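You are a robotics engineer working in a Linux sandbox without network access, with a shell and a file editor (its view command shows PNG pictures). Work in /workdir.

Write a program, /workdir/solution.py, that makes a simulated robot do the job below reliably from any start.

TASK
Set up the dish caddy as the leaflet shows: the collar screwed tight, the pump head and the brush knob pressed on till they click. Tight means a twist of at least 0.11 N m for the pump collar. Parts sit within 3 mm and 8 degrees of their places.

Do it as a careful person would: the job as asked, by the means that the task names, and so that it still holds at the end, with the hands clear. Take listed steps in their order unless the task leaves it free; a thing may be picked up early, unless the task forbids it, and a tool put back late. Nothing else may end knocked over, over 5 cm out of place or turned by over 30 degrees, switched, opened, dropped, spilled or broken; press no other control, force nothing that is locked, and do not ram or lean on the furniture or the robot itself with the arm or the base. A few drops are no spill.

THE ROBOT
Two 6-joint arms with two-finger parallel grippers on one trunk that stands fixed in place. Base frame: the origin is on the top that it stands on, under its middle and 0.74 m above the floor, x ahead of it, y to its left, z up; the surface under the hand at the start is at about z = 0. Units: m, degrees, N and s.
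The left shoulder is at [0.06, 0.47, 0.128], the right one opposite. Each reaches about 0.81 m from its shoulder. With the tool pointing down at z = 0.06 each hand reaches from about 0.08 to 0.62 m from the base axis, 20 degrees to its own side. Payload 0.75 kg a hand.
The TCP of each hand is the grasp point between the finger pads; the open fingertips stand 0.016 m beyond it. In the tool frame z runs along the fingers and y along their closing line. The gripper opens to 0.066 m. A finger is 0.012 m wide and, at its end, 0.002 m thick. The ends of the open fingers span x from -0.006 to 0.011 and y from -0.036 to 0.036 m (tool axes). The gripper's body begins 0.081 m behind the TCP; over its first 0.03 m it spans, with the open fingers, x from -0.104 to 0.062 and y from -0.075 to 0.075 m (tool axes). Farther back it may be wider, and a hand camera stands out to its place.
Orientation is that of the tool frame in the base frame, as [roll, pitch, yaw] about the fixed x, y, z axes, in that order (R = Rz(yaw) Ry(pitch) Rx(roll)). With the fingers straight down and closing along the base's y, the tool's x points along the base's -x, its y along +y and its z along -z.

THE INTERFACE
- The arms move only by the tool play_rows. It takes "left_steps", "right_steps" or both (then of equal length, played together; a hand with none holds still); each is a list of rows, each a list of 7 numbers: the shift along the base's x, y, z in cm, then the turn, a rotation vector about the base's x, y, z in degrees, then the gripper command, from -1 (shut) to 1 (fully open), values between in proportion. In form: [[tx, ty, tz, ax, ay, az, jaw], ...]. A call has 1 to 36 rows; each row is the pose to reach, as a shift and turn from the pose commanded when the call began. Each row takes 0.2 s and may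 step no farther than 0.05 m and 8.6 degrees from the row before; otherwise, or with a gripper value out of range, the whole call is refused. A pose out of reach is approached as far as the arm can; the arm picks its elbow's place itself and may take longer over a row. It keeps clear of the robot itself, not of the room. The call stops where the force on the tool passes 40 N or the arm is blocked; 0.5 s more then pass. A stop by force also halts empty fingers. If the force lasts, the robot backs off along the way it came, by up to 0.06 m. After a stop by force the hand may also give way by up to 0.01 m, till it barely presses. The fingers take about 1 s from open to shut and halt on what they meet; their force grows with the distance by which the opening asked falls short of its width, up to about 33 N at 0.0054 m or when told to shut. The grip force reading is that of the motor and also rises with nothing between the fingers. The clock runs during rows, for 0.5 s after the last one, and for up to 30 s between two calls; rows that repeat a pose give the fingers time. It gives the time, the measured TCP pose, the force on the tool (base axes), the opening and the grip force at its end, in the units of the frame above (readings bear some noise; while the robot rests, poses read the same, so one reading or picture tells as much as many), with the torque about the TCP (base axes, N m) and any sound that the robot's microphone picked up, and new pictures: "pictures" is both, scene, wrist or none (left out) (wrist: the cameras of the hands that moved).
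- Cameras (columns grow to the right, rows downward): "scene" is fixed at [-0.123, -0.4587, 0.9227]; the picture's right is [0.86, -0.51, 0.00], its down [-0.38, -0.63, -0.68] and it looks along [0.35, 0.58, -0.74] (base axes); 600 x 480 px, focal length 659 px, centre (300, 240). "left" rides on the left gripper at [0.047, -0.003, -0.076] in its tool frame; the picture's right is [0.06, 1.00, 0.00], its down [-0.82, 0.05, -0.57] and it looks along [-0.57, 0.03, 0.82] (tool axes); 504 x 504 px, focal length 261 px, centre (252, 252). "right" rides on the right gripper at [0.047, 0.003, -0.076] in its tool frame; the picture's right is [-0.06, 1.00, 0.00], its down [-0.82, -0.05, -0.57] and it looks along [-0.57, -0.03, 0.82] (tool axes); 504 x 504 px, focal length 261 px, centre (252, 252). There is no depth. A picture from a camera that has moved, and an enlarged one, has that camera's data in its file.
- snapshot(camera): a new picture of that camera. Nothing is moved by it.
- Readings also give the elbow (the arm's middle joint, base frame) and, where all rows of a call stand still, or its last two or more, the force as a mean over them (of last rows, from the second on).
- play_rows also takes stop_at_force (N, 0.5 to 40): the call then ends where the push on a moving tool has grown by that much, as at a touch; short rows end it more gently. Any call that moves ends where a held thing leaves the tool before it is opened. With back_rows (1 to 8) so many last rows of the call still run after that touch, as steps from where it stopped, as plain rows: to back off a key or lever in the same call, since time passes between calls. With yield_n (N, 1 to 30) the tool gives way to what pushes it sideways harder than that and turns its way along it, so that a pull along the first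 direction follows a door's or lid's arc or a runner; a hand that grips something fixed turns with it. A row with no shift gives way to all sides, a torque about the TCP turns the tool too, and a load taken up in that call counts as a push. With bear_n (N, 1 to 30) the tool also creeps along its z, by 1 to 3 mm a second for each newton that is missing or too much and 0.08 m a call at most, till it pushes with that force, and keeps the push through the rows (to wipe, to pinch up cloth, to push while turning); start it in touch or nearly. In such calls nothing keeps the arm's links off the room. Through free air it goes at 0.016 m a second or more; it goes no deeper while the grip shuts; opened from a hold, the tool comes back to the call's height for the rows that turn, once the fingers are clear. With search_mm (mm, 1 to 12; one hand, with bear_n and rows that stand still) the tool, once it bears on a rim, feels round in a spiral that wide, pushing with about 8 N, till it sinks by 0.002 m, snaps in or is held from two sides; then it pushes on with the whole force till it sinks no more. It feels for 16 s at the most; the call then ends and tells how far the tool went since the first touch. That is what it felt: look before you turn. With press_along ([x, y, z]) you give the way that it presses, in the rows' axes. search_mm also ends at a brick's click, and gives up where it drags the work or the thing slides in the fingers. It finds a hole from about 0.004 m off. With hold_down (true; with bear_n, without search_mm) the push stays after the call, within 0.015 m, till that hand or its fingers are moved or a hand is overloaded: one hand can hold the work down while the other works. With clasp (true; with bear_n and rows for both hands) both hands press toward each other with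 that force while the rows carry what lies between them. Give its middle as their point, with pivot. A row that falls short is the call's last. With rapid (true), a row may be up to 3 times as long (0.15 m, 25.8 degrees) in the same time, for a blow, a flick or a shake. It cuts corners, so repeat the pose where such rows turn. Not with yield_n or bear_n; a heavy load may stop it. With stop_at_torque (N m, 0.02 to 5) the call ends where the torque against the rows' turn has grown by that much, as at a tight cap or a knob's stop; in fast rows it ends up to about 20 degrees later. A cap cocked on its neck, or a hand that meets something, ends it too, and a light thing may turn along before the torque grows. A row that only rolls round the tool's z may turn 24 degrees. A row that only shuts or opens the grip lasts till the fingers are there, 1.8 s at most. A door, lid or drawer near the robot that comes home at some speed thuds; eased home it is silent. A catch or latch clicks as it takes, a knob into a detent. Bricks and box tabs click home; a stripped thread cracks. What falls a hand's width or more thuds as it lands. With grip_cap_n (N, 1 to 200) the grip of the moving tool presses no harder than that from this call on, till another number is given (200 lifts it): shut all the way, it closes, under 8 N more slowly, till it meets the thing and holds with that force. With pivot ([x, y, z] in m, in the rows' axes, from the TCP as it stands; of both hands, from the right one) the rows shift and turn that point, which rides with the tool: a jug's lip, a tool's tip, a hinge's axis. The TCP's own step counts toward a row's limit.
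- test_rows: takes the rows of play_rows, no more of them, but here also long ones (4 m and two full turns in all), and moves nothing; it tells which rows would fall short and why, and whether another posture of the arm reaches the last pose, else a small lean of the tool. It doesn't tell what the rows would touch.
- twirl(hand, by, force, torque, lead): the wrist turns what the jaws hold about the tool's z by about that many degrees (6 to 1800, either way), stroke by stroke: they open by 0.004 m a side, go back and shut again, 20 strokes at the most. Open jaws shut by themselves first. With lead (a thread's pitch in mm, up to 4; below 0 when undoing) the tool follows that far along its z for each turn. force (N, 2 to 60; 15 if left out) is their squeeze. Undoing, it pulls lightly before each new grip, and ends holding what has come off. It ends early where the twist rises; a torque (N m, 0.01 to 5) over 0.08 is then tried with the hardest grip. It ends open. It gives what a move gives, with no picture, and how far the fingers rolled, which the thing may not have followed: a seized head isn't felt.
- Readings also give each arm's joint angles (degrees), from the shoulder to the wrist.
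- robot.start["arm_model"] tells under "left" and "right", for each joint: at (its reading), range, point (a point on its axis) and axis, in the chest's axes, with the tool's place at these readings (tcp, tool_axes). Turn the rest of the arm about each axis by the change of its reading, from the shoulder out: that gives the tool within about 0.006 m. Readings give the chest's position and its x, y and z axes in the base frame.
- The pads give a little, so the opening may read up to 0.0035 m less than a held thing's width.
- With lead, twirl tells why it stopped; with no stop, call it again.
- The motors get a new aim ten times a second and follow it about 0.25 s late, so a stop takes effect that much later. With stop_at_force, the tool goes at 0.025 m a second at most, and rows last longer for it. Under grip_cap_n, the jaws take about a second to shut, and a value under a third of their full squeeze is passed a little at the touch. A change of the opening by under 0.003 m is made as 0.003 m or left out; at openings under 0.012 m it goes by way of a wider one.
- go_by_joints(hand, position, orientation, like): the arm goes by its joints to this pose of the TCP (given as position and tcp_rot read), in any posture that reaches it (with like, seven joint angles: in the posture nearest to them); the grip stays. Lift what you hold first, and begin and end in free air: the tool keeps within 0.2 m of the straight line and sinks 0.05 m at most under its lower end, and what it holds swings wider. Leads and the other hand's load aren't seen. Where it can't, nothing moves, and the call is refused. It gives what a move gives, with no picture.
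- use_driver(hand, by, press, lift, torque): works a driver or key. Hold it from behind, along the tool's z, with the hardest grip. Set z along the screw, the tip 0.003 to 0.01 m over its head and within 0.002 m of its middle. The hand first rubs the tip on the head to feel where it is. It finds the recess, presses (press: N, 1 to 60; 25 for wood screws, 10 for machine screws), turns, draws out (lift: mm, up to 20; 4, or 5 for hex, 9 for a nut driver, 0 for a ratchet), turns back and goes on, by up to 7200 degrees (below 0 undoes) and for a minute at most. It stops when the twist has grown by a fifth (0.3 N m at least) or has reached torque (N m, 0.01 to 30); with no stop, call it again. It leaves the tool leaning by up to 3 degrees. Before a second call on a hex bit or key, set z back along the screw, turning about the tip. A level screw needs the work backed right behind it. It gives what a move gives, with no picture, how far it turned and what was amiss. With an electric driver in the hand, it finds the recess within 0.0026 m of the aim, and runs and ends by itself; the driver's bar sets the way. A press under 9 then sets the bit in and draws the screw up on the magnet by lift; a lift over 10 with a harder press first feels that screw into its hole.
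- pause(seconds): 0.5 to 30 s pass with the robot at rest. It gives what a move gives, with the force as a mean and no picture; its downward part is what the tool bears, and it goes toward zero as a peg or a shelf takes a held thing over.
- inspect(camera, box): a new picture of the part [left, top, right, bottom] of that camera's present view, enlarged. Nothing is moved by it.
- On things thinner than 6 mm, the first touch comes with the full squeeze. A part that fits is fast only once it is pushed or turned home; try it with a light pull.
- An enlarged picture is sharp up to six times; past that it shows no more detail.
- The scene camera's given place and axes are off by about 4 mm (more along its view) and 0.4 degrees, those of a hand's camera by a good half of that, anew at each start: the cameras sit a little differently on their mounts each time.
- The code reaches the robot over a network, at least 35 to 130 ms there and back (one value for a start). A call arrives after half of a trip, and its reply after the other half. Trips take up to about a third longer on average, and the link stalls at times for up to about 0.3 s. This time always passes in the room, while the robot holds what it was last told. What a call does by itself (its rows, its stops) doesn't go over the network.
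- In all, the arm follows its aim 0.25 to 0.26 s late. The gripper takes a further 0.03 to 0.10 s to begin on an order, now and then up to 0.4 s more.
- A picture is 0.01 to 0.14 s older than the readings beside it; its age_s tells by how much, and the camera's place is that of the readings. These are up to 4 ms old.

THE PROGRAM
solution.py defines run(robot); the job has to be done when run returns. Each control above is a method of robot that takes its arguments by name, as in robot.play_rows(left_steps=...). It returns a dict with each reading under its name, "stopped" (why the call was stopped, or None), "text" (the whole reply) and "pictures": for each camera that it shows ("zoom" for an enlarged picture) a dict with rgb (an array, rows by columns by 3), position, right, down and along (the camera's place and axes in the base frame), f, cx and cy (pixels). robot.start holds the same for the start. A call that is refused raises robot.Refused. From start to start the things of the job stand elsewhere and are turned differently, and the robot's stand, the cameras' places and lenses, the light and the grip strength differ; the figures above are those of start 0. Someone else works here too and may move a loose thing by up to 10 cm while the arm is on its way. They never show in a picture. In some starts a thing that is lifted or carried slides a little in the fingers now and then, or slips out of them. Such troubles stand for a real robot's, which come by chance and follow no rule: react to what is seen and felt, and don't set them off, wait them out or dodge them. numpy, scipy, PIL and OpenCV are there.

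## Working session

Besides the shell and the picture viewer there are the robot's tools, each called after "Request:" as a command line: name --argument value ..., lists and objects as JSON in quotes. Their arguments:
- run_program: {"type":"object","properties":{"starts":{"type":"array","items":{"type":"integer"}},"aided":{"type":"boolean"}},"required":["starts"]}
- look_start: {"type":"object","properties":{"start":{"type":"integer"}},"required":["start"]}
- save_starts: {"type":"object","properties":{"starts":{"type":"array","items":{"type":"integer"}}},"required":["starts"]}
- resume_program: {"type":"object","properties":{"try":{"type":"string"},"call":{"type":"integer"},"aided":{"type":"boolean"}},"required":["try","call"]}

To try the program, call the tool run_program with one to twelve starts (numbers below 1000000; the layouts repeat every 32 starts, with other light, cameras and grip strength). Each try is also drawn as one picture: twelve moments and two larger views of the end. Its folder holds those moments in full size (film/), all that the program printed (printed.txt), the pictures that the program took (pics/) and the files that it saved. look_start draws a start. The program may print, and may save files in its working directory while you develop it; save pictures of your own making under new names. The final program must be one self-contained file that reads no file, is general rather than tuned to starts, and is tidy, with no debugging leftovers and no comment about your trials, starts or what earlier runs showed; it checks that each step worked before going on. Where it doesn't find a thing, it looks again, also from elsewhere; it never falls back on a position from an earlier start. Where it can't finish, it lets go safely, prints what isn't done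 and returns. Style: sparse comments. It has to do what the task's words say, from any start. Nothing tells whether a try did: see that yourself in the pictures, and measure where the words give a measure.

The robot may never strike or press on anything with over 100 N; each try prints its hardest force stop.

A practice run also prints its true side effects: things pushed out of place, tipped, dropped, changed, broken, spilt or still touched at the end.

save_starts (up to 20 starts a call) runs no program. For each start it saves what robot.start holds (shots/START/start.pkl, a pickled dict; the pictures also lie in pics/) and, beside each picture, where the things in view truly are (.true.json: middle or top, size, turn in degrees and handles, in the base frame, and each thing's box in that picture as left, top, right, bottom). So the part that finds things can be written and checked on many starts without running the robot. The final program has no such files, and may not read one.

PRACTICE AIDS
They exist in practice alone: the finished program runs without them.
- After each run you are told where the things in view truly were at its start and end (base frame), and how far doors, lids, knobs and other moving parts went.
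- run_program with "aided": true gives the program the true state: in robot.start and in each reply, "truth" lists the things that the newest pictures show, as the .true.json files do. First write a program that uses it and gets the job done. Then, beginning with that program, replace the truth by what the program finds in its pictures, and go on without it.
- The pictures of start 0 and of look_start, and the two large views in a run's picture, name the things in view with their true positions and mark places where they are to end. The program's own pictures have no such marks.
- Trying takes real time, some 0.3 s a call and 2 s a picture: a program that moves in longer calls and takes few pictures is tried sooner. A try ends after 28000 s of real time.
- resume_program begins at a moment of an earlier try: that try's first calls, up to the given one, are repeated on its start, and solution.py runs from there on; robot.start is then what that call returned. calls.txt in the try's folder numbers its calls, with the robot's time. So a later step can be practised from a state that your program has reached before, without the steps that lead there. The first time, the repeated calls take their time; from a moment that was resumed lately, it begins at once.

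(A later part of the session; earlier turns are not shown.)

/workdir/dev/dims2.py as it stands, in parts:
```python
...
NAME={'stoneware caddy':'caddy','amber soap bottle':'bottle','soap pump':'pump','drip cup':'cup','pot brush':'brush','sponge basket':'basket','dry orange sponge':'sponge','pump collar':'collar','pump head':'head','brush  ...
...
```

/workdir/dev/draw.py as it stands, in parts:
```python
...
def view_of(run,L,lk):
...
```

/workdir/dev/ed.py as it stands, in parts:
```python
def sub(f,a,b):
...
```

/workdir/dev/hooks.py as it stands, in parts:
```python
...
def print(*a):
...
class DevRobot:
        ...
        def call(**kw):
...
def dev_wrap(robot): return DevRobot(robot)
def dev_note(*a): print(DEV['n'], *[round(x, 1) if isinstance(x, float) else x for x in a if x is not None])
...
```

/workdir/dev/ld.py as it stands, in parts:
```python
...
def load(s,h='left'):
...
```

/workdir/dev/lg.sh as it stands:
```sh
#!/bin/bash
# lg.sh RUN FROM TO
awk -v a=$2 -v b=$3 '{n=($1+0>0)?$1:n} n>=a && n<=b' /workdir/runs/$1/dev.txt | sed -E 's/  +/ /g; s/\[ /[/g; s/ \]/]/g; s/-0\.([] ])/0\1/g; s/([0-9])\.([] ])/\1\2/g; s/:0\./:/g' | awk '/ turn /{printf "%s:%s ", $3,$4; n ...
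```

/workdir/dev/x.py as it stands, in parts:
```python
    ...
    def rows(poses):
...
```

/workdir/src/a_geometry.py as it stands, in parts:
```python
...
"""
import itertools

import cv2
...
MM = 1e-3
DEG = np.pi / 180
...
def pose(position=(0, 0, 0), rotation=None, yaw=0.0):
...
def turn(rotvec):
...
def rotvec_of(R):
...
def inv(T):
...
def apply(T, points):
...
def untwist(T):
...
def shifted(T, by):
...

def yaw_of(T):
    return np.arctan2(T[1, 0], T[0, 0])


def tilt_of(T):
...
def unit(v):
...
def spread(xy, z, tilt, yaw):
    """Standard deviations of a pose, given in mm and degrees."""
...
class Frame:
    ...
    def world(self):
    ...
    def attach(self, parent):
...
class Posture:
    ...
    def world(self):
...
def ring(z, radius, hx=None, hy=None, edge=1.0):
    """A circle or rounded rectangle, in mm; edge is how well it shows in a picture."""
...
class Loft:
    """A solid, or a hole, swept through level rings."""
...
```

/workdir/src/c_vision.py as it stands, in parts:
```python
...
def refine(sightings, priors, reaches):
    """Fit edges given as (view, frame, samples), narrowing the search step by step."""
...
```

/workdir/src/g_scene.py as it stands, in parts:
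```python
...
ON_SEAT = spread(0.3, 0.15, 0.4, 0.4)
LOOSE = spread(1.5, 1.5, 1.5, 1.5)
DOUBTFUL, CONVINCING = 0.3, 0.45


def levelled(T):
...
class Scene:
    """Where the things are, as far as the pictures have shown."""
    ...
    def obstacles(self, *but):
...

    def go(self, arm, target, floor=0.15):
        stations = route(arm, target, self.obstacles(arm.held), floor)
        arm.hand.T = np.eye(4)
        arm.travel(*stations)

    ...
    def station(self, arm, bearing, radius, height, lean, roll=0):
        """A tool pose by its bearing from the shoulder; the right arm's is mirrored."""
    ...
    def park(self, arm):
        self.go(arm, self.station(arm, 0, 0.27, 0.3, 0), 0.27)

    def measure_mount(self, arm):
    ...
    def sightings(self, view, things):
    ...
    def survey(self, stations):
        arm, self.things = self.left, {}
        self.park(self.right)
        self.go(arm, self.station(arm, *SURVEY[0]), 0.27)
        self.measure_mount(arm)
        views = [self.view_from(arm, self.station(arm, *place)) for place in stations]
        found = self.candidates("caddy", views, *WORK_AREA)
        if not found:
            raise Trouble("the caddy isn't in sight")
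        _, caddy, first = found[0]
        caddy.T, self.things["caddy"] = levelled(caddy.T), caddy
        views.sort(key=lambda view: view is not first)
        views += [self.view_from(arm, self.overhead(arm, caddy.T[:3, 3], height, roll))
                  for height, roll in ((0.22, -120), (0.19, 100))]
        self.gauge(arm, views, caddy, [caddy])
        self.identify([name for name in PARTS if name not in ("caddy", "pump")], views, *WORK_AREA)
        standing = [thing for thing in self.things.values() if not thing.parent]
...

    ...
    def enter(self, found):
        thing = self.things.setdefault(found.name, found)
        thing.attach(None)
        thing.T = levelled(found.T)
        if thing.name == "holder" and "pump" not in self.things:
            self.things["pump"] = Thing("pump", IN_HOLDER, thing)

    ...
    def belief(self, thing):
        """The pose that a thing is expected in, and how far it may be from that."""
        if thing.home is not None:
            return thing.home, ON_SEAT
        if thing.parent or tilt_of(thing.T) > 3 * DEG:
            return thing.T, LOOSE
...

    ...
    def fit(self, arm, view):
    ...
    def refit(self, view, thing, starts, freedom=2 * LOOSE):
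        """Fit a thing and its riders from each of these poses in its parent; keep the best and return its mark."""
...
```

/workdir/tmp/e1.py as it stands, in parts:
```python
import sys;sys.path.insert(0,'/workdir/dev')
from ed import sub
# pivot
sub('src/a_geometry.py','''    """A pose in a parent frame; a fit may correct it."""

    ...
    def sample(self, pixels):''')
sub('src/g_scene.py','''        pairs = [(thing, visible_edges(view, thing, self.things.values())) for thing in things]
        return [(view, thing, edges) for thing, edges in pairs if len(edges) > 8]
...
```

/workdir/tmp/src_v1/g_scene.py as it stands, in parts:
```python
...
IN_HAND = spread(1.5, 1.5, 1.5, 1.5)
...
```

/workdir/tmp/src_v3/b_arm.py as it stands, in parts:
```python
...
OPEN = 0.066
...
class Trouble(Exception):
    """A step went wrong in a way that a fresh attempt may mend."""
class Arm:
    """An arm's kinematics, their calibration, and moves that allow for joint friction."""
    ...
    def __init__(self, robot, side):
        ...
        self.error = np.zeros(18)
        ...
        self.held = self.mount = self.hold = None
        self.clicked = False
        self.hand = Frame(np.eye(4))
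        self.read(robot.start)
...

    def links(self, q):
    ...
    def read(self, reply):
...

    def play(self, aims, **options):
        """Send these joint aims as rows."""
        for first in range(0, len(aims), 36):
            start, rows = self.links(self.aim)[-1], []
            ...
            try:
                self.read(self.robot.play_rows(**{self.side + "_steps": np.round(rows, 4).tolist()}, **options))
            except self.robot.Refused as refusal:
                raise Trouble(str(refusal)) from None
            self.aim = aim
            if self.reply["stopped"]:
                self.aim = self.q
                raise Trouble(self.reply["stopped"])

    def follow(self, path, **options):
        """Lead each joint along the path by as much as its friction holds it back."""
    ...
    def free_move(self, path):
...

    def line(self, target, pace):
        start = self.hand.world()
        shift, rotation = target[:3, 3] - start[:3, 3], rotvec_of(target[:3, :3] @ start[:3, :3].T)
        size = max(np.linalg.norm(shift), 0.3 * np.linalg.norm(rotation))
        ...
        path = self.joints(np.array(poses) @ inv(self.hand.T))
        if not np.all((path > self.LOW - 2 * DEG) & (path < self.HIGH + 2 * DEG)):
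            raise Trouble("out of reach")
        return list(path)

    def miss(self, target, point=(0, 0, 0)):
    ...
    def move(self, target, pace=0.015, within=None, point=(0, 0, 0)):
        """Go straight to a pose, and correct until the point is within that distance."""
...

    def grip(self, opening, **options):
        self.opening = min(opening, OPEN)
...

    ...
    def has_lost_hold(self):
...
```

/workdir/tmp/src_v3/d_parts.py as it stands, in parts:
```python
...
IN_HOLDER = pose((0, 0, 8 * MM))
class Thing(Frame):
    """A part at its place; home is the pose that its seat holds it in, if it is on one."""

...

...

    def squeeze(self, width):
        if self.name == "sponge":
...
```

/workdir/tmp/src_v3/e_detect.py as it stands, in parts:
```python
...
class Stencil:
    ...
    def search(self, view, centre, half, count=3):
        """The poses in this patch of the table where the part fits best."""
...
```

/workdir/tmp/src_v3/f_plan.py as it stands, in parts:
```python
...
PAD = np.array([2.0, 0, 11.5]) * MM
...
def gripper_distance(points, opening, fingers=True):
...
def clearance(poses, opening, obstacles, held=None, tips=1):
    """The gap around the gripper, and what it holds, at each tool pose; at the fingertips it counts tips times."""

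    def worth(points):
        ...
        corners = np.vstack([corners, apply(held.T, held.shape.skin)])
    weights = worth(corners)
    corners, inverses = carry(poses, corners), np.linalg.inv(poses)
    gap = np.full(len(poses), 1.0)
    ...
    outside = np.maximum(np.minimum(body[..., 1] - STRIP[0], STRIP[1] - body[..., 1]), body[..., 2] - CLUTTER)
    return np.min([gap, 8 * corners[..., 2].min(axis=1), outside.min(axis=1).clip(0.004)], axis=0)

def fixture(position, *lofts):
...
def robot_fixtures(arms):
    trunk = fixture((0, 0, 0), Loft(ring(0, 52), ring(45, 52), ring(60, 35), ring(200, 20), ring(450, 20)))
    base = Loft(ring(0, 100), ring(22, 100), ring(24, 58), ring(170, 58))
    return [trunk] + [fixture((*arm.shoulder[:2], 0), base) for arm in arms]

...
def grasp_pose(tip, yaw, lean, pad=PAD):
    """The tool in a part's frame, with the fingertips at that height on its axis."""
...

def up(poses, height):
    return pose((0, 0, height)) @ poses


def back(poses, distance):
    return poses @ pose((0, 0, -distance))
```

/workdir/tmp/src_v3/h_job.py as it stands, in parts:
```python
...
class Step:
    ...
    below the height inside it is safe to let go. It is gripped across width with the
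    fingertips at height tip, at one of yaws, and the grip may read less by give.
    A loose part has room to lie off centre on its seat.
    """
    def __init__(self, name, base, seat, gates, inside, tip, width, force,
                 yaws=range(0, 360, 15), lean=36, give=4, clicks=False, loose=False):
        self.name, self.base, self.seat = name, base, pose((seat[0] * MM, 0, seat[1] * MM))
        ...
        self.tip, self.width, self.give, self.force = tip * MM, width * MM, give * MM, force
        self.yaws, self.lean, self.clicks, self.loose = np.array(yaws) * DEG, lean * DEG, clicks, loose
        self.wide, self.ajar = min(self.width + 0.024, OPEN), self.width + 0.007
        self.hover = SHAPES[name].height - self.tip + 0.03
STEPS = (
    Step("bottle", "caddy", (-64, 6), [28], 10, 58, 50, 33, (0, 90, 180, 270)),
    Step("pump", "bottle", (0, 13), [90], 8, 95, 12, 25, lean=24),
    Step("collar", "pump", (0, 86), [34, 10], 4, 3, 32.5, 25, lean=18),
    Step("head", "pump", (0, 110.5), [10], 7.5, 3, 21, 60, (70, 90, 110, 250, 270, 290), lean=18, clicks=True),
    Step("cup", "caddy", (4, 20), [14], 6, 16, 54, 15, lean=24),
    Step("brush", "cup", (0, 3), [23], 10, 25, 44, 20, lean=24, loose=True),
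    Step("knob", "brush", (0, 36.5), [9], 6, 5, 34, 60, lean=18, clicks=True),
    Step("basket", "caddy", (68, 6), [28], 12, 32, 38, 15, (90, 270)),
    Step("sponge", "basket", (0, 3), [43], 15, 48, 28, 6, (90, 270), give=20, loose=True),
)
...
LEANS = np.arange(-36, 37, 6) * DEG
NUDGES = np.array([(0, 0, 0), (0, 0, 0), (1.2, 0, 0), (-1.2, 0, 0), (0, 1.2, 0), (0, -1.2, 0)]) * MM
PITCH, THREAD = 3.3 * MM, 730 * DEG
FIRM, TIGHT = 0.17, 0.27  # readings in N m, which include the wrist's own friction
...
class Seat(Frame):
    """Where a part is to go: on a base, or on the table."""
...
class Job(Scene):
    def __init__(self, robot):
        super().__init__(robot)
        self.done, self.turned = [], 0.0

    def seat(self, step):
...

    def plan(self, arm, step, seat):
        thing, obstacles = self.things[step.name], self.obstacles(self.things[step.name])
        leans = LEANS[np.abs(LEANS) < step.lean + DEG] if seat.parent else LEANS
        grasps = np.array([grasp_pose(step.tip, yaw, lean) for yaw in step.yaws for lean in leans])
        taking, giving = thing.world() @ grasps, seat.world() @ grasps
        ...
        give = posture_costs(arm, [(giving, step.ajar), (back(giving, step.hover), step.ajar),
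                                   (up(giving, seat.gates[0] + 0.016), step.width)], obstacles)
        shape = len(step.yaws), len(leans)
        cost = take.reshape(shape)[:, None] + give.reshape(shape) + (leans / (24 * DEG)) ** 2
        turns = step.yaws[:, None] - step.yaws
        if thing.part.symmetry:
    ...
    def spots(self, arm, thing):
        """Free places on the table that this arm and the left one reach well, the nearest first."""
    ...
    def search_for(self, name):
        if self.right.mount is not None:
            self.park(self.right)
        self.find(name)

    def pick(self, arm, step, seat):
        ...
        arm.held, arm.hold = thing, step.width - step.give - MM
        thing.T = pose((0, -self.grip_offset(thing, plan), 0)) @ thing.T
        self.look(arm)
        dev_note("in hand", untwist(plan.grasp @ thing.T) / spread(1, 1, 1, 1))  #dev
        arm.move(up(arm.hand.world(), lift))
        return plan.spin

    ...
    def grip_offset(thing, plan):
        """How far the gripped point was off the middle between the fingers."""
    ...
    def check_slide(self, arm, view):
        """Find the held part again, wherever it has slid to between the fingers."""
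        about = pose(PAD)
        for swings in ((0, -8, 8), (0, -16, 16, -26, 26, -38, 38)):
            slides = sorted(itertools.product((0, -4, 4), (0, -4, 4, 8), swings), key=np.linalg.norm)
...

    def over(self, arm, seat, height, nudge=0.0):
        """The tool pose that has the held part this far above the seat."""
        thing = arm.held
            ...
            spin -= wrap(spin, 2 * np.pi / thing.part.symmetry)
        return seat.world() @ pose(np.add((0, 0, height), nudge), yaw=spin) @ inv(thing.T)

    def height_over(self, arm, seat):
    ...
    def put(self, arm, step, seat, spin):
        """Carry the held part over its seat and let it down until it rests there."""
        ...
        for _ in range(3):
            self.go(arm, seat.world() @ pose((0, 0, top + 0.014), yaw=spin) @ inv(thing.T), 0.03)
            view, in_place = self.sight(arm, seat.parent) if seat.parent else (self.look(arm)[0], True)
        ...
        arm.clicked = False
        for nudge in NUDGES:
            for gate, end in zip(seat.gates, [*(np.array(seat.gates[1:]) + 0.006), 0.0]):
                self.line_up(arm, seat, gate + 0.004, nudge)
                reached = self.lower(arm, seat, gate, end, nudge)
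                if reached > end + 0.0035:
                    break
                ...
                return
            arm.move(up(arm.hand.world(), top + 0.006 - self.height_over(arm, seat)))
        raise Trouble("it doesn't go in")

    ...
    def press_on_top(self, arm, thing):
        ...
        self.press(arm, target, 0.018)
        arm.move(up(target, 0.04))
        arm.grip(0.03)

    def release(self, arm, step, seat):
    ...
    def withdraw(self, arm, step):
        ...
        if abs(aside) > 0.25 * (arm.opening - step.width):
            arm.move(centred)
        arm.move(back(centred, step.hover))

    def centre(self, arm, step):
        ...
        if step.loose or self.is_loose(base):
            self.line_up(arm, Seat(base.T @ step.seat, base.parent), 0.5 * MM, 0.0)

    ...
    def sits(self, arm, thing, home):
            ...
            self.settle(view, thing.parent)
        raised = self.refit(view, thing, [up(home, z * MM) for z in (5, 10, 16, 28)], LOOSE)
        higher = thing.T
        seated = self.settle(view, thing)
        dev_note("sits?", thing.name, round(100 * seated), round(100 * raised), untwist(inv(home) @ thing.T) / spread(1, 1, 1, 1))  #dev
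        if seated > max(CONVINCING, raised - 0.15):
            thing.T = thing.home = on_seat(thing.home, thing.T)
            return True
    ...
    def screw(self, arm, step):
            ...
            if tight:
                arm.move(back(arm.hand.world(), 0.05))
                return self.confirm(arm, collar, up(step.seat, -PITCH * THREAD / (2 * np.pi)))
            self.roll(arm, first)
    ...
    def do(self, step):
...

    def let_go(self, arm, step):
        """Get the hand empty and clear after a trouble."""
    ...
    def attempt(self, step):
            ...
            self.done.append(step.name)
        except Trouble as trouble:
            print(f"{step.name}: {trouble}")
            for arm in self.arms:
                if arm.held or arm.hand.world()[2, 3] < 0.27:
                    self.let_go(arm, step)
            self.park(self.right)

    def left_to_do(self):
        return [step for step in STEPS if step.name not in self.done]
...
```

```bash
cd /workdir; python3 - <<'E'
import pickle,numpy as np,glob,sys
sys.path.insert(0,'src')
from b_arm import *
np.set_printoptions(precision=1,suppress=True,linewidth=200)
std=set(pickle.load(open('runs/019_start105/log.pkl','rb'))['calls'][5][2])
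for r in sorted(glob.glob('runs/01[89]*')):
    L=pickle.load(open(r+'/log.pkl','rb'));k=0
    for n,(nm,kw,rep) in enumerate(L['calls']):
        ex=[x for x in rep if 'reach' in x]
        if ex:
            k+=1
            if k<7:
                st=L['states'].get(n);a=Arm(type('R',(),dict(start=L['calls'][0][2])),'left');a.read(rep)
                print(r[5:],n,ex[0][:20],rep[ex[0]],np.array(rep['left_position'])*1e3,(st['arms'][0]['aim']-a.q)/DEG if st else '',st and st['arms'][0]['sag']/DEG)
    if k: print(r,k)
E
cat runs/020_start110/dev.txt | head -30
```

```text
019_start110 383 left hand out of rea row 2 (row 2: the arm would meet the robot's body; short by 0.006 m and 0.0 degrees) [159.4 338.7  39.7] [-1.1  5.3  2.2  1.1 -7.3 -1.5] [-0.8  1.2  0.6  0.6 -2.9 -1. ]
019_start110 384 left hand out of rea row 3 (row 3: the arm would meet the robot's body; short by 0.008 m and 0.0 degrees) [157.7 340.3  39.3] [-1.6  6.5  2.6  1.7 -9.7 -2.3] [-1.   2.5  1.1  0.9 -3.  -1.4]
019_start110 385 left hand out of rea row 2 (row 2: the arm would meet the robot's body; short by 0.005 m and 0.0 degrees) [151.4 346.   41.1] [ -1.7   8.2   3.2   2.  -12.5  -2.5] [-1.1  3.   1.6  1.2 -3.  -1.6]
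019_start110 386 left hand out of rea row 1 (row 1: the arm would meet the robot's body; short by 0.006 m and 1.0 degrees) [149.5 347.   42.2] [ -1.7   9.    3.7   2.3 -13.2  -2.3] [-1.3  3.   2.1  1.5 -3.  -1.8]
019_start110 396 left hand out of rea row 2 (row 2: the arm would meet the robot's body; short by 0.015 m and 2.0 degrees) [143.1 357.3  68.5] [ -1.9   8.8   5.    3.5 -15.3  -4.6] [-2.  3.  3.  3. -3. -3.]
019_start110 397 left hand out of rea row 1 (row 1: the arm would meet the robot's body; short by 0.014 m and 3.0 degrees) [143.1 357.2  68.7] [ -2.2   8.7   5.1   3.5 -15.4  -4.4] [-2.  3.  3.  3. -3. -3.]
runs/019_start110 13cat: runs/020_start110/dev.txt: No such file or directory
```

```bash
cd /workdir; cat > tmp/e2.py <<'E'
import sys;sys.path.insert(0,'/workdir/dev')
from ed import sub
sub('src/b_arm.py','''    def play(self, aims, **options):
        """Send these joint aims as rows."""
''','''    def call(self, control, aim, **arguments):
        try:
            self.read(control(**arguments))
        except self.robot.Refused as refusal:
            raise Trouble(str(refusal)) from None
        self.aim = self.q if self.reply["stopped"] else aim
        if self.reply["stopped"]:
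            raise Trouble(self.reply["stopped"])
        if any("out of reach" in key for key in self.reply):
            self.aim = self.q + self.sag
            raise Trouble("the arm falls short")

    def fold(self):
        """Leave a stretched posture by the joints, where rows might bend the elbow the wrong way."""
        like, q = list(self.reply[self.side + "_joint angles"]), self.q.copy()
        like[1:6:2] = -8, 84, 104
        q[[1, 2, 4]] = np.array(like[1:6:2]) * DEG
        T = self.links(q)[-1]
        self.call(self.robot.go_by_joints, q, hand=self.side, position=T[:3, 3].tolist(), like=like,
                  orientation=Rotation.from_matrix(T[:3, :3]).as_euler("xyz", degrees=True).tolist())

    def play(self, aims, **options):
        """Send these joint aims as rows."""
''')
sub('src/b_arm.py','''            try:
                self.read(self.robot.play_rows(**{self.side + "_steps": np.round(rows, 4).tolist()}, **options))
            except self.robot.Refused as refusal:
                raise Trouble(str(refusal)) from None
            self.aim = aim
            if self.reply["stopped"]:
                self.aim = self.q
                raise Trouble(self.reply["stopped"])
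''','''            self.call(self.robot.play_rows, aim, **{self.side + "_steps": np.round(rows, 4).tolist()}, **options)
''')
sub('src/b_arm.py','''    def line(self, target, pace):
        start = self.hand.world()
''','''    def line(self, target, pace, partly=False):
        """Joints along the straight way to a pose; partly, as far as the arm reaches."""
        start = self.hand.world()
''')
sub('src/b_arm.py','''        if not np.all((path > self.LOW - 2 * DEG) & (path < self.HIGH + 2 * DEG)):
            raise Trouble("out of reach")
        return list(path)
''','''        slack = np.maximum(np.maximum(self.LOW - self.q, self.q - self.HIGH), 0) + 2 * DEG
        fine = np.all((path > self.LOW - slack) & (path < self.HIGH + slack), axis=1)
        if not (partly or fine.all()):
            raise Trouble("out of reach")
        return list(path[np.minimum.accumulate(fine)]) or [self.q]
''')
sub('src/b_arm.py','''    def grip(self, opening''','''    def retreat(self, target):
        self.free_move(self.line(target, 0.015, partly=True))

    def grip(self, opening''')
sub('src/f_plan.py','''    trunk = fixture((0, 0, 0), Loft(ring(0, 52), ring(45, 52), ring(60, 35), ring(200, 20), ring(450, 20)))
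    base = Loft(ring(0, 100), ring(22, 100), ring(24, 58), ring(170, 58))
''','''    """The robot's own body, with the margin that the arms keep from it."""
    trunk = fixture((0, 0, 0), Loft(ring(0, 70), ring(45, 70), ring(60, 55), ring(200, 40), ring(450, 40)))
    base = Loft(ring(0, 100), ring(22, 100), *(ring(z, 88) for z in range(25, 186, 20)))
''')
sub('src/f_plan.py','''    weights = worth(corners)
    corners, inverses''','''    weights, over_table = worth(corners), np.interp(corners[:, 2], (-0.06, -0.005), (2, 8))
    corners, inverses''')
sub('src/f_plan.py','''    return np.min([gap, 8 * corners[..., 2].min(axis=1), outside.min(axis=1).clip(0.004)], axis=0)''',
'''    return np.min([gap, (corners[..., 2] * over_table).min(axis=1), outside.min(axis=1).clip(0.004)], axis=0)''')
sub('src/g_scene.py','''    def go(self, arm, target, floor=0.15):
''','''    def go(self, arm, target, floor=0.15):
        if arm.q[2] < STRETCHED and not arm.held and arm.hand.world()[2, 3] > 0.2:
            arm.fold()
''')
sub('src/g_scene.py','''DOUBTFUL, CONVINCING = 0.3, 0.45
''','''IN_HAND = np.array([1.2 * MM, 0.7 * MM, 0.5 * MM, 1.5 * DEG, 4 * DEG, 1.5 * DEG])
DOUBTFUL, CONVINCING = 0.3, 0.45
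STRETCHED = 21 * DEG
''')
E
python3 tmp/e2.py; cat runs/020_start110/printed.txt | head -30
```

```text
{'stopped': None, 'text': "left hand would fall short: row 2 (row 2: the arm would meet the robot's body; short by 0.016 m and 0.0 degrees; another posture of the arm reaches the last pose)", 'left hand would fall short': "row 2 (row 2: the arm would meet the robot's body; short by 0.016 m and 0.0 degrees; another posture of the arm reaches the last pose)"}
(-55, 0.02, -60, "left hand would fall short: row 15, 16, 17, 18, 19, 20 (row 15: the arm would meet the robot's body; short by 0.011 m and 0.0 degrees; no clear posture reaches the last pose from here)")
```

```bash
cd /workdir; sh dev/lg.sh 019_start106 212 232 130;  sh dev/lg.sh 019_start115 200 216 130; cd dev; python3 crop.py 019_start106 head 216 226 ; cp ../tmp/m.png ../tmp/m1.png; python3 - <<'E'
import sys,pickle;sys.path.insert(0,'../src')
from f_plan import *
L=pickle.load(open('../runs/019_start110/log.pkl','rb'))
a=Arm(type('R',(),dict(start=L['calls'][0][2])),'left');b=Arm(type('R',(),dict(start=L['calls'][0][2])),'right')
for n in (382,383,384,385,386,396,397):
    a.read(L['calls'][n][2]);print(n,clearance(a.links(a.q)[-1][None],a.width,robot_fixtures([a,b])[1:2])/MM)
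E
```

```text
213 look caddy:74 holder:66 pump:59 collar:72 bottle:75 [-0.1 0 0.2 0 0.1 0] 
213 sits? collar 71 70 [0.1 0.2 0 -0.2 -0.2 0]
213 relay? 4.6 4.2 left [120 80]
213 plan head [5.4 70 70 12]
215 look head:63 [0 0 0.1 0 0 0] 
222 gripped 20.9 23.8
223 look head:57 [0 0 0 0 0 0] 
223 in hand [-0.4 -0.7 0.8 0 0.2 -1.2]
226 look head:44 sponge:67 [0 0.1 1.1 0 0.2 0] 
226 slide 51 [-2.5 -0.3 7 -0.5 -11 0.2]
231 look head:50 sponge:74 [0.1 0 0.8 0 0.2 0] 
231 offer 4.0 [-0.1 0.1 0.7]
232 down -1.0 [0.5 -0.4 1.5] [0.4 -3.3 5.5]
203 look caddy:87 sponge:70 head:57 collar:73 bottle:90 [0.1 0.1 -0.2 0 -0.1 0] 
203 slide 59 [-1.4 -0.6 2.6 -1.7 4.3 0.7]
205 look caddy:86 sponge:76 head:63 collar:70 bottle:93 [0 0.1 -0.2 0.1 0 0] 
205 offer 14.0 [-0.4 -0.7 2.2]
206 down 9.0 [0.4 0.3 0.9] [1.5 -1.1 6.5]
207 down 6.0 [1 -0.1 2.3] [1.9 0.5 8.7]
208 down 3.0 [1.5 0.3 3] [0.8 -0.1 13.6]
209 down 0.0 [2 0 5.2] [1.4 -1.5 17.2]
210 look caddy:84 sponge:92 head:54 collar:74 bottle:88 [-0.1 -0.1 -0.1 0 0.1 0] 
210 slide 58 [-1.3 -0.3 6.9 0.2 -1.5 -0.3]
210 rests at 5.2 -0.3
211 press 4.0 [0.6 0.1 0.1] [8 -5.6 4.6]
212 press 6.0 [0.9 0 -0.5] [-1.3 -0.2 16.9]
213 SOUND heard snap
213 press 8.0 [0.8 0.1 -4.1] [-1.7 0.6 12.6]
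215 opened 52.7 aside 0.0
382 [2.77854241]
383 [2.22534711]
384 [0.56673378]
385 [-4.46529569]
386 [-5.4982528]
396 [-6.73945451]
397 [-6.52352903]
```

View /workdir/tmp/m1.png

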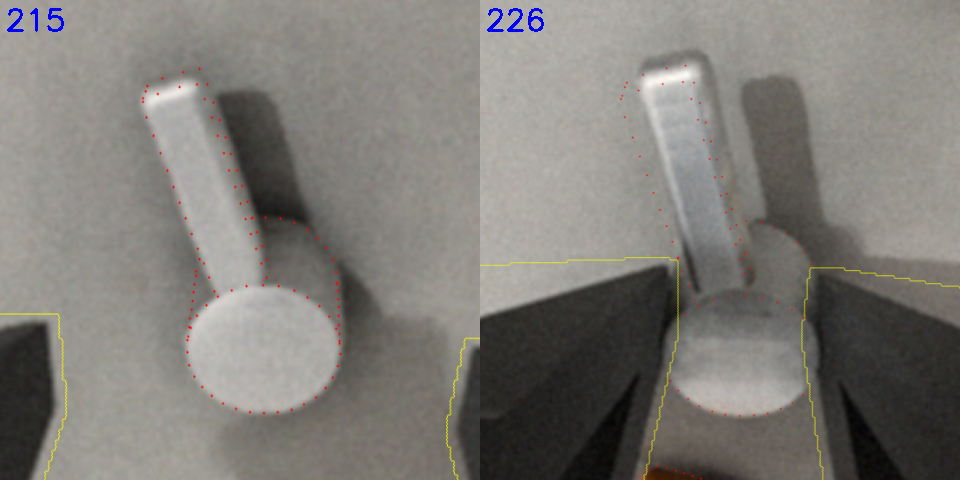

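```bash
cd /workdir; python3 - <<'E'
import sys;sys.path.insert(0,'/workdir/dev')
from ed import sub
sub('src/f_plan.py','ring(z, 88)','ring(z, 92)')
E
cd dev; cat > replay.py <<'E'
"""replay in-hand fits with a fixed prior at the grip"""
import sys,re;sys.path.insert(0,'/workdir/dev')
from draw import *
from h_job import *
SET={'none':None,'A':(1.2,.7,.5,1.5,4,1.5),'B':(.4,.4,.15,.5,1.5,1.5),'C':(.2,.3,.07,.3,.7,1.5),'D':(.1,.2,.05,.15,.3,1)}
res={}
for d in sorted(glob.glob('/workdir/runs/01[89]*')):
    run=d.split('/')[-1];L=pickle.load(open(d+'/log.pkl','rb'));txt=open(d+'/dev.txt').read().split('\n')
    hands=[int(l.split()[0]) for l in txt if ' in hand ' in l];off=[int(l.split()[0]) for l in txt if ' offer ' in l]
    for n0 in hands:
        st=L['states'][n0-1];name=[a['held'] for a in st['arms'] if a['held']][0];T0=st['things'][name][0]
        n1=min([n for n in off if n>n0],default=None)
        lks=[k for k in L['looks'] if n1 and n0<=k['n']<=n1]
        if not lks or len(lks)>3 or any(k['held']!=name for k in lks): continue
        lk=lks[-1];tr=lk['truth']
        if name not in tr or 'caddy' not in tr or 'caddy' not in lk['marks'] or (name=='bottle' and run[-3:] in('106','110')): continue
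        v,things=view_of(run,L,lk);hand=v.camera.parent;t=things[name];t.parent=hand;t.squeeze(lk['width'])
        sc=Scene.__new__(Scene);sc.things=things;t.T=T0;t.pivot=inv(T0)@pose(PAD);s0=sc.sightings(v,[t])
        def err():
            c=np.array([0,-.0123 if name=='head' else 0,tr[name]['size'][2]/2])
            e=apply(t.world(),c)-lk['things']['caddy'][:3,3]-tr[name]['centre']+(*tr['caddy']['centre'][:2],0)
            return np.r_[(lk['hand'][:3,:3].T@e)[:2]/MM,e[2]/MM,tilt_of(t.world())/DEG-tr[name]['tilt']]
        t.T=inv(hand.T)@lk['things'][name];res.setdefault(name,{}).setdefault('old',[]).append(err())
        for k,s in SET.items():
            t.T=T0
            if s and s0:
                pr={t:(T0,np.array(s)*spread(1,1,1,1))};refine(s0,pr,(8,6,4,3));refine(sc.sightings(v,[t]),pr,(2,2))
            res[name].setdefault(k,[]).append(err())
np.set_printoptions(precision=1,suppress=True,linewidth=200)
for n,r in res.items():
    print(n,len(r['old']),' '.join(f"{k}{np.sqrt((np.array(v)**2).mean(0))}" for k,v in r.items()))
    print('    mean',' '.join(f"{k}{np.array(v).mean(0)[[0,2]]}" for k,v in r.items()))
E
time python3 replay.py
```

```text
bottle 14 old[0.7 0.6 0.5 0.5] none[0.7 0.5 0.9 0.3] A[0.7 0.6 0.7 0.4] B[0.7 0.6 0.9 0.4] C[0.6 0.6 0.9 0.3] D[0.6 0.6 0.9 0.3]
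    mean old[-0.3 -0.4] none[-0.1 -0.1] A[-0.2 -0.2] B[-0.2 -0.1] C[-0.1 -0.1] D[-0.1 -0.1]
pump 20 old[1.  0.7 2.2 0.8] none[1.  0.6 1.7 0.4] A[0.7 0.7 1.6 0.7] B[0.8 0.7 1.7 0.6] C[0.8 0.7 1.7 0.5] D[0.9 0.7 1.7 0.4]
    mean old[-0.7 -1.6] none[-0.7  0.5] A[-0.3  0.4] B[-0.4  0.4] C[-0.5  0.4] D[-0.7  0.4]
collar 16 old[0.9 0.5 0.4 0.9] none[0.8 0.5 0.6 0.3] A[0.8 0.5 0.4 0.7] B[0.7 0.5 0.5 0.5] C[0.7 0.5 0.6 0.3] D[0.7 0.5 0.6 0.3]
    mean old[-0.7 -0.2] none[-0.2  0.3] A[-0.5  0. ] B[-0.4  0.3] C[-0.3  0.3] D[-0.3  0.3]
head 15 old[1.2 0.5 0.9 1.6] none[1.1 0.6 0.5 0.4] A[1.2 0.5 0.6 1. ] B[1.2 0.5 0.5 0.8] C[1.2 0.5 0.5 0.5] D[1.2 0.5 0.5 0.5]
    mean old[0.3 0.6] none[-0.2 -0. ] A[0.1 0.2] B[-0.1 -0.1] C[-0.2 -0. ] D[-0.2 -0. ]
cup 16 old[0.6 0.7 0.3 0.4] none[0.7 0.8 0.6 0.8] A[0.6 0.7 0.3 0.4] B[0.7 0.8 0.5 0.3] C[0.6 0.7 0.6 0.3] D[0.6 0.7 0.6 0.7]
    mean old[0.5 0.2] none[0.5 0.4] A[0.5 0.3] B[0.5 0.3] C[0.5 0.3] D[0.5 0.4]
brush 16 old[0.6 0.3 0.6 0.6] none[0.8 0.4 0.9 0.5] A[0.8 0.3 0.5 1. ] B[0.8 0.4 0.9 0.7] C[0.8 0.4 0.9 0.6] D[0.8 0.4 0.9 0.5]
    mean old[ 0.3 -0.1] none[0.4 0.2] A[0.4 0.1] B[0.4 0.2] C[0.4 0.2] D[0.4 0.2]
knob 16 old[0.9 0.5 0.8 0.7] none[0.7 0.5 1.1 0.4] A[0.9 0.5 0.8 0.6] B[0.8 0.5 1.1 0.5] C[0.8 0.4 1.2 0.5] D[0.8 0.5 1.2 0.4]
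    mean old[0.8 0.7] none[0.5 0.5] A[0.7 0.6] B[0.7 0.6] C[0.7 0.5] D[0.6 0.5]
basket 14 old[0.8 0.4 0.6 0.7] none[1.1 0.4 0.9 0.4] A[0.8 0.4 0.6 0.8] B[0.9 0.4 0.7 0.8] C[1.  0.4 0.8 0.8] D[1.  0.4 0.9 0.6]
    mean old[0.2 0.2] none[-0.1 -0.3] A[0.1 0.1] B[ 0.  -0.1] C[-0.  -0.3] D[-0.  -0.3]
sponge 15 old[2.  0.5 1.6 1. ] none[1.5 0.4 1.7 0.3] A[1.9 0.5 1.6 0.7] B[1.8 0.4 1.7 0.6] C[1.7 0.4 1.7 0.5] D[1.6 0.4 1.7 0.4]
    mean old[1.6 1.4] none[0.8 0.3] A[1.6 1.2] B[1.5 0.4] C[1.3 0.3] D[1.  0.3]
real	0m8.969s
user	0m8.930s
sys	0m0.185s
```

```bash
cd /workdir; cat > tmp/e3.py <<'E'
import sys;sys.path.insert(0,'/workdir/dev')
from ed import sub
G,H='src/g_scene.py','src/h_job.py'
sub(G,'''IN_HAND = np.array([1.2 * MM, 0.7 * MM, 0.5 * MM, 1.5 * DEG, 4 * DEG, 1.5 * DEG])
''','''IN_HAND = np.array([0.3 * MM, 0.3 * MM, 0.1 * MM, 0.4 * DEG, DEG, 1.5 * DEG])
SLIDING = IN_HAND * (10, 2, 25, 2, 4, 1.5)
''')
sub(G,'''        if thing.home is not None:
            return thing.home, ON_SEAT
''','''        if thing.home is not None:
            return thing.home, ON_SEAT if isinstance(thing.parent, Thing) else IN_HAND
''')
sub(G,'''        thing.attach(None)
        thing.T = levelled(found.T)
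''','''        thing.attach(None)
        period = 2 * np.pi / (thing.part.symmetry or 360)
        thing.T = levelled(found.T) @ pose(yaw=period * round((yaw_of(thing.T) - yaw_of(found.T)) / period))
''')
sub('src/d_parts.py','''home is the pose that its seat holds it in, if it is on one.''','''home is the pose that a seat or a hand holds it in.''')
sub('src/d_parts.py','''    def squeeze(self''','''    def grip(self, T, pad):
        self.T = self.home = T
        self.pivot = inv(T) @ pose(pad)

    def squeeze(self''')
sub(H,'''    fingertips at height tip, at one of yaws, and the grip may read less by give.
''','''    fingertips at height tip, at one of yaws and within leans, and the grip may read less by give.
''')
sub(H,'''yaws=range(0, 360, 15), lean=36, give=4''','''yaws=range(0, 360, 15), leans=(-36, 36), give=4''')
sub(H,'''        self.yaws, self.lean, self.clicks, self.loose = np.array(yaws) * DEG, lean * DEG, clicks, loose
''','''        self.yaws, self.leans = np.array(yaws) * DEG, np.arange(leans[0], leans[1] + 1, 6) * DEG
        self.clicks, self.loose = clicks, loose
''')
sub(H,'10, 58, 50, 33','10, 50, 50, 33')
sub(H,'12, 25, lean=24','12, 25, leans=(-24, 24)')
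sub(H,'32.5, 25, lean=18','32.5, 25, leans=(-18, 18)')
sub(H,'290), lean=18, clicks','290), (-18, 18), clicks')
sub(H,'54, 15, lean=24','54, 15, leans=(-24, 24)')
sub(H,'44, 20, lean=24','44, 20, leans=(-24, 24)')
sub(H,'34, 60, lean=18','34, 60, leans=(-18, 18)')
sub(H,'15, 48, 28, 6, (90, 270), give','15, 52, 28, 6, (90, 270), (-12, 30), give')
sub(H,'''        leans = LEANS[np.abs(LEANS) < step.lean + DEG] if seat.parent else LEANS
''','''        leans = step.leans if seat.parent else LEANS
''')
sub(H,'''        cost = take.reshape(shape)[:, None] + give.reshape(shape) + (leans / (24 * DEG)) ** 2
''','''        take, give = take + self.aversion(taking), give + self.aversion(giving)
        cost = take.reshape(shape)[:, None] + give.reshape(shape) + ((leans - leans.mean()) / (24 * DEG)) ** 2
''')
sub(H,'''    def plan(self, arm, step, seat):''','''    def aversion(self, poses):
        """A cost on tool poses like those in which something has gone wrong."""
        return sum(2 * np.exp(-np.sum(((poses - T) * (3, 3, 3, 15)) ** 2, axis=(1, 2))) for T in self.mishaps)

    def plan(self, arm, step, seat):''')
sub(H,'''        self.done, self.turned = [], 0.0
''','''        self.done, self.mishaps, self.turned = [], [], 0.0
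''')
sub(H,'''NUDGES = np.array([(0, 0, 0), (0, 0, 0), (1.2, 0, 0), (-1.2, 0, 0), (0, 1.2, 0), (0, -1.2, 0)]) * MM
''','''NUDGES = np.array([(0, 0), (0, 0), (1.3, 0), (-1.3, 0), (0, 1.3), (0, -1.3), (2.5, 0), (-2.5, 0)]) * MM
''')
sub(H,'''        thing.T = pose((0, -self.grip_offset(thing, plan), 0)) @ thing.T
''','''        thing.grip(pose((0, -self.grip_offset(thing, plan), 0)) @ thing.T, PAD)
''')
sub(H,'''        arm.move(up(arm.hand.world(), lift))
        return plan.spin''','''        arm.retreat(up(arm.hand.world(), lift))
        return plan.spin''')
s=open('/workdir/'+H).read();a=s.index('        about = pose(PAD)\n');b=s.index('    def over(')
s=s[:a]+'''        thing, was = arm.held, arm.held.T
        down = unit(-arm.hand.world()[2, :3] * (1, 0, 1))
        fits = [(self.refit(view, thing, [was], IN_HAND) + 0.1, thing.home)]
        for drops, swings in (((0, -5, 5), (0, -8, 8)), (range(0, 37, 6), (0, -16, 16, -28, 28, -40, 40))):
            for drop, swing in itertools.product(drops, swings):
                slid = pose(PAD + down * drop * MM, turn((0, swing * DEG, 0))) @ pose(-PAD) @ was
                mark = self.refit(view, thing, [shifted(slid, (x * MM, 0, 0)) for x in (0, -4, 4)], SLIDING)
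                fits.append((mark * (mark > CONVINCING - 0.1), thing.T))
            mark, T = max(fits, key=lambda fit: fit[0])
            if mark > CONVINCING + 0.1:
                break
        thing.grip(T, PAD)
        if T is fits[0][1]:
            thing.T = was
        dev_note("slide", round(100 * fits[0][0] - 10), round(100 * mark), untwist(inv(pose(PAD)) @ thing.T @ inv(was) @ pose(PAD)) / spread(1, 1, 1, 1))  #dev

'''+s[b:]
open('/workdir/'+H,'w').write(s)
sub(H,'''    def over(self, arm, seat, height, nudge=0.0):
        """The tool pose that has the held part this far above the seat."""''','''    def over(self, arm, seat, height, nudge=(0, 0)):
        """The tool pose that has the held part this far above the seat, and nudged along the hand's x and y."""''')
sub(H,'''        return seat.world() @ pose(np.add((0, 0, height), nudge), yaw=spin) @ inv(thing.T)
''','''        T = seat.world() @ pose((0, 0, height), yaw=spin) @ inv(thing.T)
        return shifted(T, T[:3, :2] @ nudge * (1, 1, 0))
''')
sub(H,'''base.parent), 0.5 * MM, 0.0)''','''base.parent), 0.5 * MM, (0, 0))''')
sub(H,'''pose((0, 0, top + 0.014), yaw=spin)''','''pose((0, 0, top + 0.024), yaw=spin)''')
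sub(H,'''seat.gates[0] + 0.016), step.width)''','''seat.gates[0] + 0.026), step.width)''')
sub(H,'''        for nudge in NUDGES:
''','''        for nudge in NUDGES:
            resting = self.over(arm, seat, 0.0)
            if seat.parent and clearance(resting[None], arm.width, self.obstacles(thing))[0] < -MM:
                raise Trouble("it has slid in the fingers")
''')
sub(H,'''            arm.move(up(arm.hand.world(), top + 0.006 - self.height_over(arm, seat)))
''','''            arm.retreat(up(arm.hand.world(), top + 0.006 - self.height_over(arm, seat)))
''')
sub(H,'''        arm.move(up(target, 0.04))
''','''        arm.retreat(up(target, 0.04))
''')
sub(H,'''            arm.move(centred)
        arm.move(back(centred, step.hover))''','''            arm.retreat(centred)
        arm.retreat(back(centred, step.hover))''')
sub(H,'''                arm.move(back(arm.hand.world(), 0.05))
''','''                arm.retreat(back(arm.hand.world(), 0.05))
''')
sub(H,'''for z in (5, 10, 16, 28)], LOOSE)''','''for z in (5, 10, 16, 28)], spread(0.4, 1.5, 0.8, 1.5))''')
sub(H,'''untwist(inv(home) @ thing.T) / spread(1, 1, 1, 1))  #dev
        if seated > max(CONVINCING, raised - 0.15):
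''','''round((higher - home)[2, 3] / MM), untwist(inv(home) @ thing.T) / spread(1, 1, 1, 1))  #dev
        if (higher - home)[2, 3] < 0.0045:
            seated = max(seated, raised)
        if seated > max(CONVINCING - 0.05, raised - 0.15):
''')
s=open('/workdir/'+H).read();a=s.index('    def let_go(');b=s.index('    def left_to_do(')
s=s[:a]+'''    def set_aside(self, arm, step, choice):
        thing = arm.held
        arm.retreat(up(arm.hand.world(), 0.01))
        seats = [Seat(pose(spot, yaw=yaw_of(thing.world()))) for spot in self.spots(arm, thing)]
        if thing.name == "pump":
            seats = [Seat(IN_HOLDER, self.things["holder"], [0.038])]
        if not seats:
            raise Trouble("there is no place to set it down")
        seat = seats[choice % len(seats)]
        self.put(arm, step, seat, yaw_of(inv(seat.world()) @ thing.world()))
        self.release(arm, step, seat)

    def let_go(self, arm, step):
        """Get the hand empty and clear after a trouble."""
        for choice in range(5):
            try:
                if arm.held:
                    arm.grip(0)
                if arm.has_lost_hold():
                    self.lose(arm)
                if arm.held and choice < 3:
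                    return self.set_aside(arm, step, choice)
                if arm.held:
                    arm.touch_down()
                    self.lose(arm)
                if arm.opening == 0:
                    arm.grip(arm.width + 0.007, grip_cap_n=200)
                return arm.retreat(back(arm.hand.world(), 0.03))
            except Trouble as trouble:
                print(f"letting go: {trouble}")

    @staticmethod
    def lose(arm):
        thing, arm.held = arm.held, None
        thing.attach(None)
        thing.T = levelled(thing.T)

    def attempt(self, step):
        try:
            self.park_right()
            self.do(step)
            self.done.append(step.name)
        except Trouble as trouble:
            print(f"{step.name}: {trouble}")
            for arm in self.arms:
                if arm is self.left or not arm.parked:
                    self.mishaps.append(arm.hand.world())
                    self.let_go(arm, step)

'''+s[b:]
open('/workdir/'+H,'w').write(s)
sub(H,'''            self.park_right()
''','''            self.park(self.right)
''')
sub(H,'''                if arm is self.left or not arm.parked:
''','''                if not arm.parked:
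''')
sub(H,'''        if self.right.mount is not None:
            self.park(self.right)
''','''        self.park(self.right)
''')
sub(G,'''        self.go(arm, self.station(arm, 0, 0.27, 0.3, 0), 0.27)
''','''        if not arm.parked:
            self.go(arm, self.station(arm, 0, 0.27, 0.3, 0), 0.27)
            arm.parked = True
''')
sub('src/b_arm.py','''        self.clicked = False
''','''        self.clicked = self.parked = False
''')
sub('src/b_arm.py','''    def call(self, control, aim, **arguments):
''','''    def call(self, control, aim, **arguments):
        self.parked = False
''')
sub('src/b_arm.py','''    def grip(self, opening''','''    def touch_down(self):
        """Sink until something bears what the hand holds."""
        here = self.hand.world()
        for height in np.arange(here[2, 3], 0, -0.004):
            self.follow(self.line(up(here, height - here[2, 3]), 0.006, partly=True))
            if self.hand.world()[2, 3] > height + 0.005:
                break

    def grip(self, opening''')
sub('src/f_plan.py','''

def up(poses, height):
    return pose((0, 0, height)) @ poses


def back(poses, distance):
    return poses @ pose((0, 0, -distance))
''','')
sub('src/a_geometry.py','''def yaw_of(T):''','''def up(poses, height):
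    return pose((0, 0, height)) @ poses


def back(poses, distance):
    return poses @ pose((0, 0, -distance))


def yaw_of(T):''')
sub(H,'''    except Trouble as trouble:
        print("Stopped:", trouble)
    job.park(job.left)
''','''    except Trouble as trouble:
        print("Stopped:", trouble)
    for arm in job.arms:
        with contextlib.suppress(Trouble):
            job.park(arm)
''')
sub('src/a_geometry.py','import itertools\n','import contextlib\nimport itertools\n')
E
python3 tmp/e3.py && python3 build.py && python3 -c "import solution" && cd dev && python3 study.py $(seq 0 31) 2>&1 | awk '{o=$1; for(i=2;i<NF;i++){ if($i ~ /\[|inf|^[3-9]\./) o=o" "$(i-1)" "$i}; print o}' | paste -sd'|' | cut -c1-2000
```

```text
0 kno inf/-18[3.7L]|1|2|3|4|5|6 kno 3.1/-18|7 bas 4.3/-12[3.3R]|8 cup 6.3/-18[4.7L] bru 3.1/-24|9|10 hea 4.4/12[4.2L]|11|12 spo inf/-12[2.4R]|13 kno 4.7/0[3.5L] bas inf/-36[5.9R]|14|15 col 3.2/-18|16|17 bas inf/-36[3.2R] spo inf/-12[2.4R]|18|19|20 bas inf/-36[infNone]|21|22|23|24|25 kno 4.9/-12[3.3L] spo 3.1/24|26|27|28 col inf/-18[3.0L]|29|30|31
```

```bash
cd /workdir/dev; cat > lay20.py <<'E'
import sys,pickle,time;sys.path.insert(0,'../src')
import h_job;from h_job import *
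from lay import things,NAME
np.set_printoptions(precision=0,suppress=True,linewidth=200)
for s in (20,13,17,7):
    d=things(s);print(s,{NAME.get(n,n):(round(t['centre'][0]*1e3),round(t['centre'][1]*1e3),round(t['yaw'])) for n,t in d.items() if NAME.get(n) in('basket','sponge','caddy') or (t['centre'][1]<0 and t['centre'][1]>-.2 and t['centre'][0]<.5)})
E
python3 lay20.py
```

```text
20 {'caddy': (305, 160, -90), 'brush': (353, -12, 23), 'basket': (97, 21, 10), 'sponge': (229, -15, -19), 'burr shaft': (365, -180, -90), 'knurled grind nut': (300, -170, -90), 'bean hopper': (215, -165, -90)}
13 {'caddy': (301, 98, 83), 'basket': (100, -47, -8), 'sponge': (400, 208, 164), 'knob': (282, -49, -165), 'burr shaft': (365, -180, -90), 'knurled grind nut': (300, -170, -90)}
17 {'caddy': (364, 206, -89), 'cup': (202, -12, -18), 'basket': (416, -35, -61), 'sponge': (369, -111, -107), 'bean hopper': (265, -165, -90), 'knurled grind nut': (350, -170, -90)}
7 {'caddy': (384, 202, 160), 'basket': (371, -57, -99), 'sponge': (114, 144, 101)}
```

View /workdir/shots/20/pics/000_scene.png

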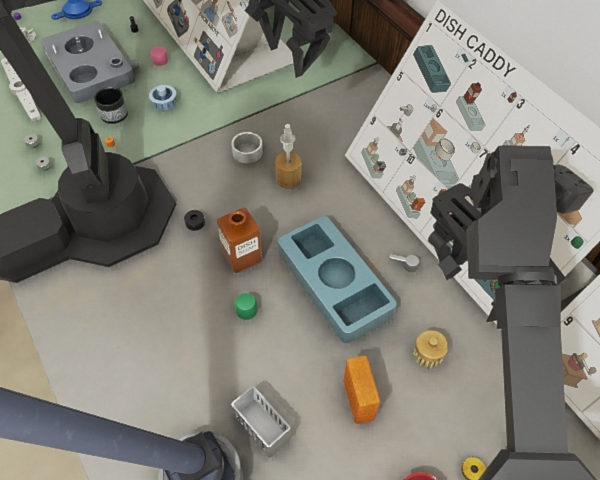

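```bash
cd /workdir; cat > dev/x.py <<'E'
def run(robot):
    import re
    job = Job(dev_wrap(robot)); 
    bare = [fixture((0, 0, 0), Loft(*(ring(z, 1) for z in range(0, 450, 5))))]
    for arm in job.arms:
        s = np.sign(arm.shoulder[1])
        for (dx, dy), yaw, lean, z in itertools.product(((1, 0.25), (.7, .7)), (0, 90, 180), (0, 30, -30), (0.04,)):
            d = unit(np.array([dx, dy * s, 0.0]))
            poses = [pose(d * r, yaw=np.arctan2(d[1], d[0])) @ grasp_pose(z, yaw * DEG, lean * DEG) for r in np.arange(0.23, 0.055, -0.005)]
            S = arm.links(arm.aim)[-1]
            rows = [[*(T[:3, 3] - S[:3, 3]) * 100, *rotvec_of(T[:3, :3] @ S[:3, :3].T) / DEG, 1] for T in poses]
            t = robot.test_rows(**{arm.side + '_steps': np.round(rows, 3).tolist()})['text']
            m = re.search(r'row (\d+): ([^;]*)', t)
            if m and 'body' in m[2]:
                T = poses[int(m[1]) - 1]
                pts = apply(inv(T), bare[0].shape.skin); g = gripper_distance(pts, OPEN)
                builtins.print(arm.side[0], dy, yaw, lean, 'r', round(np.hypot(*T[:2, 3]) / MM), 'gap', round(g.min() / MM), 'z', round(bare[0].shape.skin[g.argmin(), 2] / MM), end=' | ')
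            else: builtins.print(arm.side[0], dy, yaw, lean, m and m[2][:20], end=' | ')
        break
E
python3 build.py dev/x.py && python3 -c "import solution"
```

```text
(no output)
```

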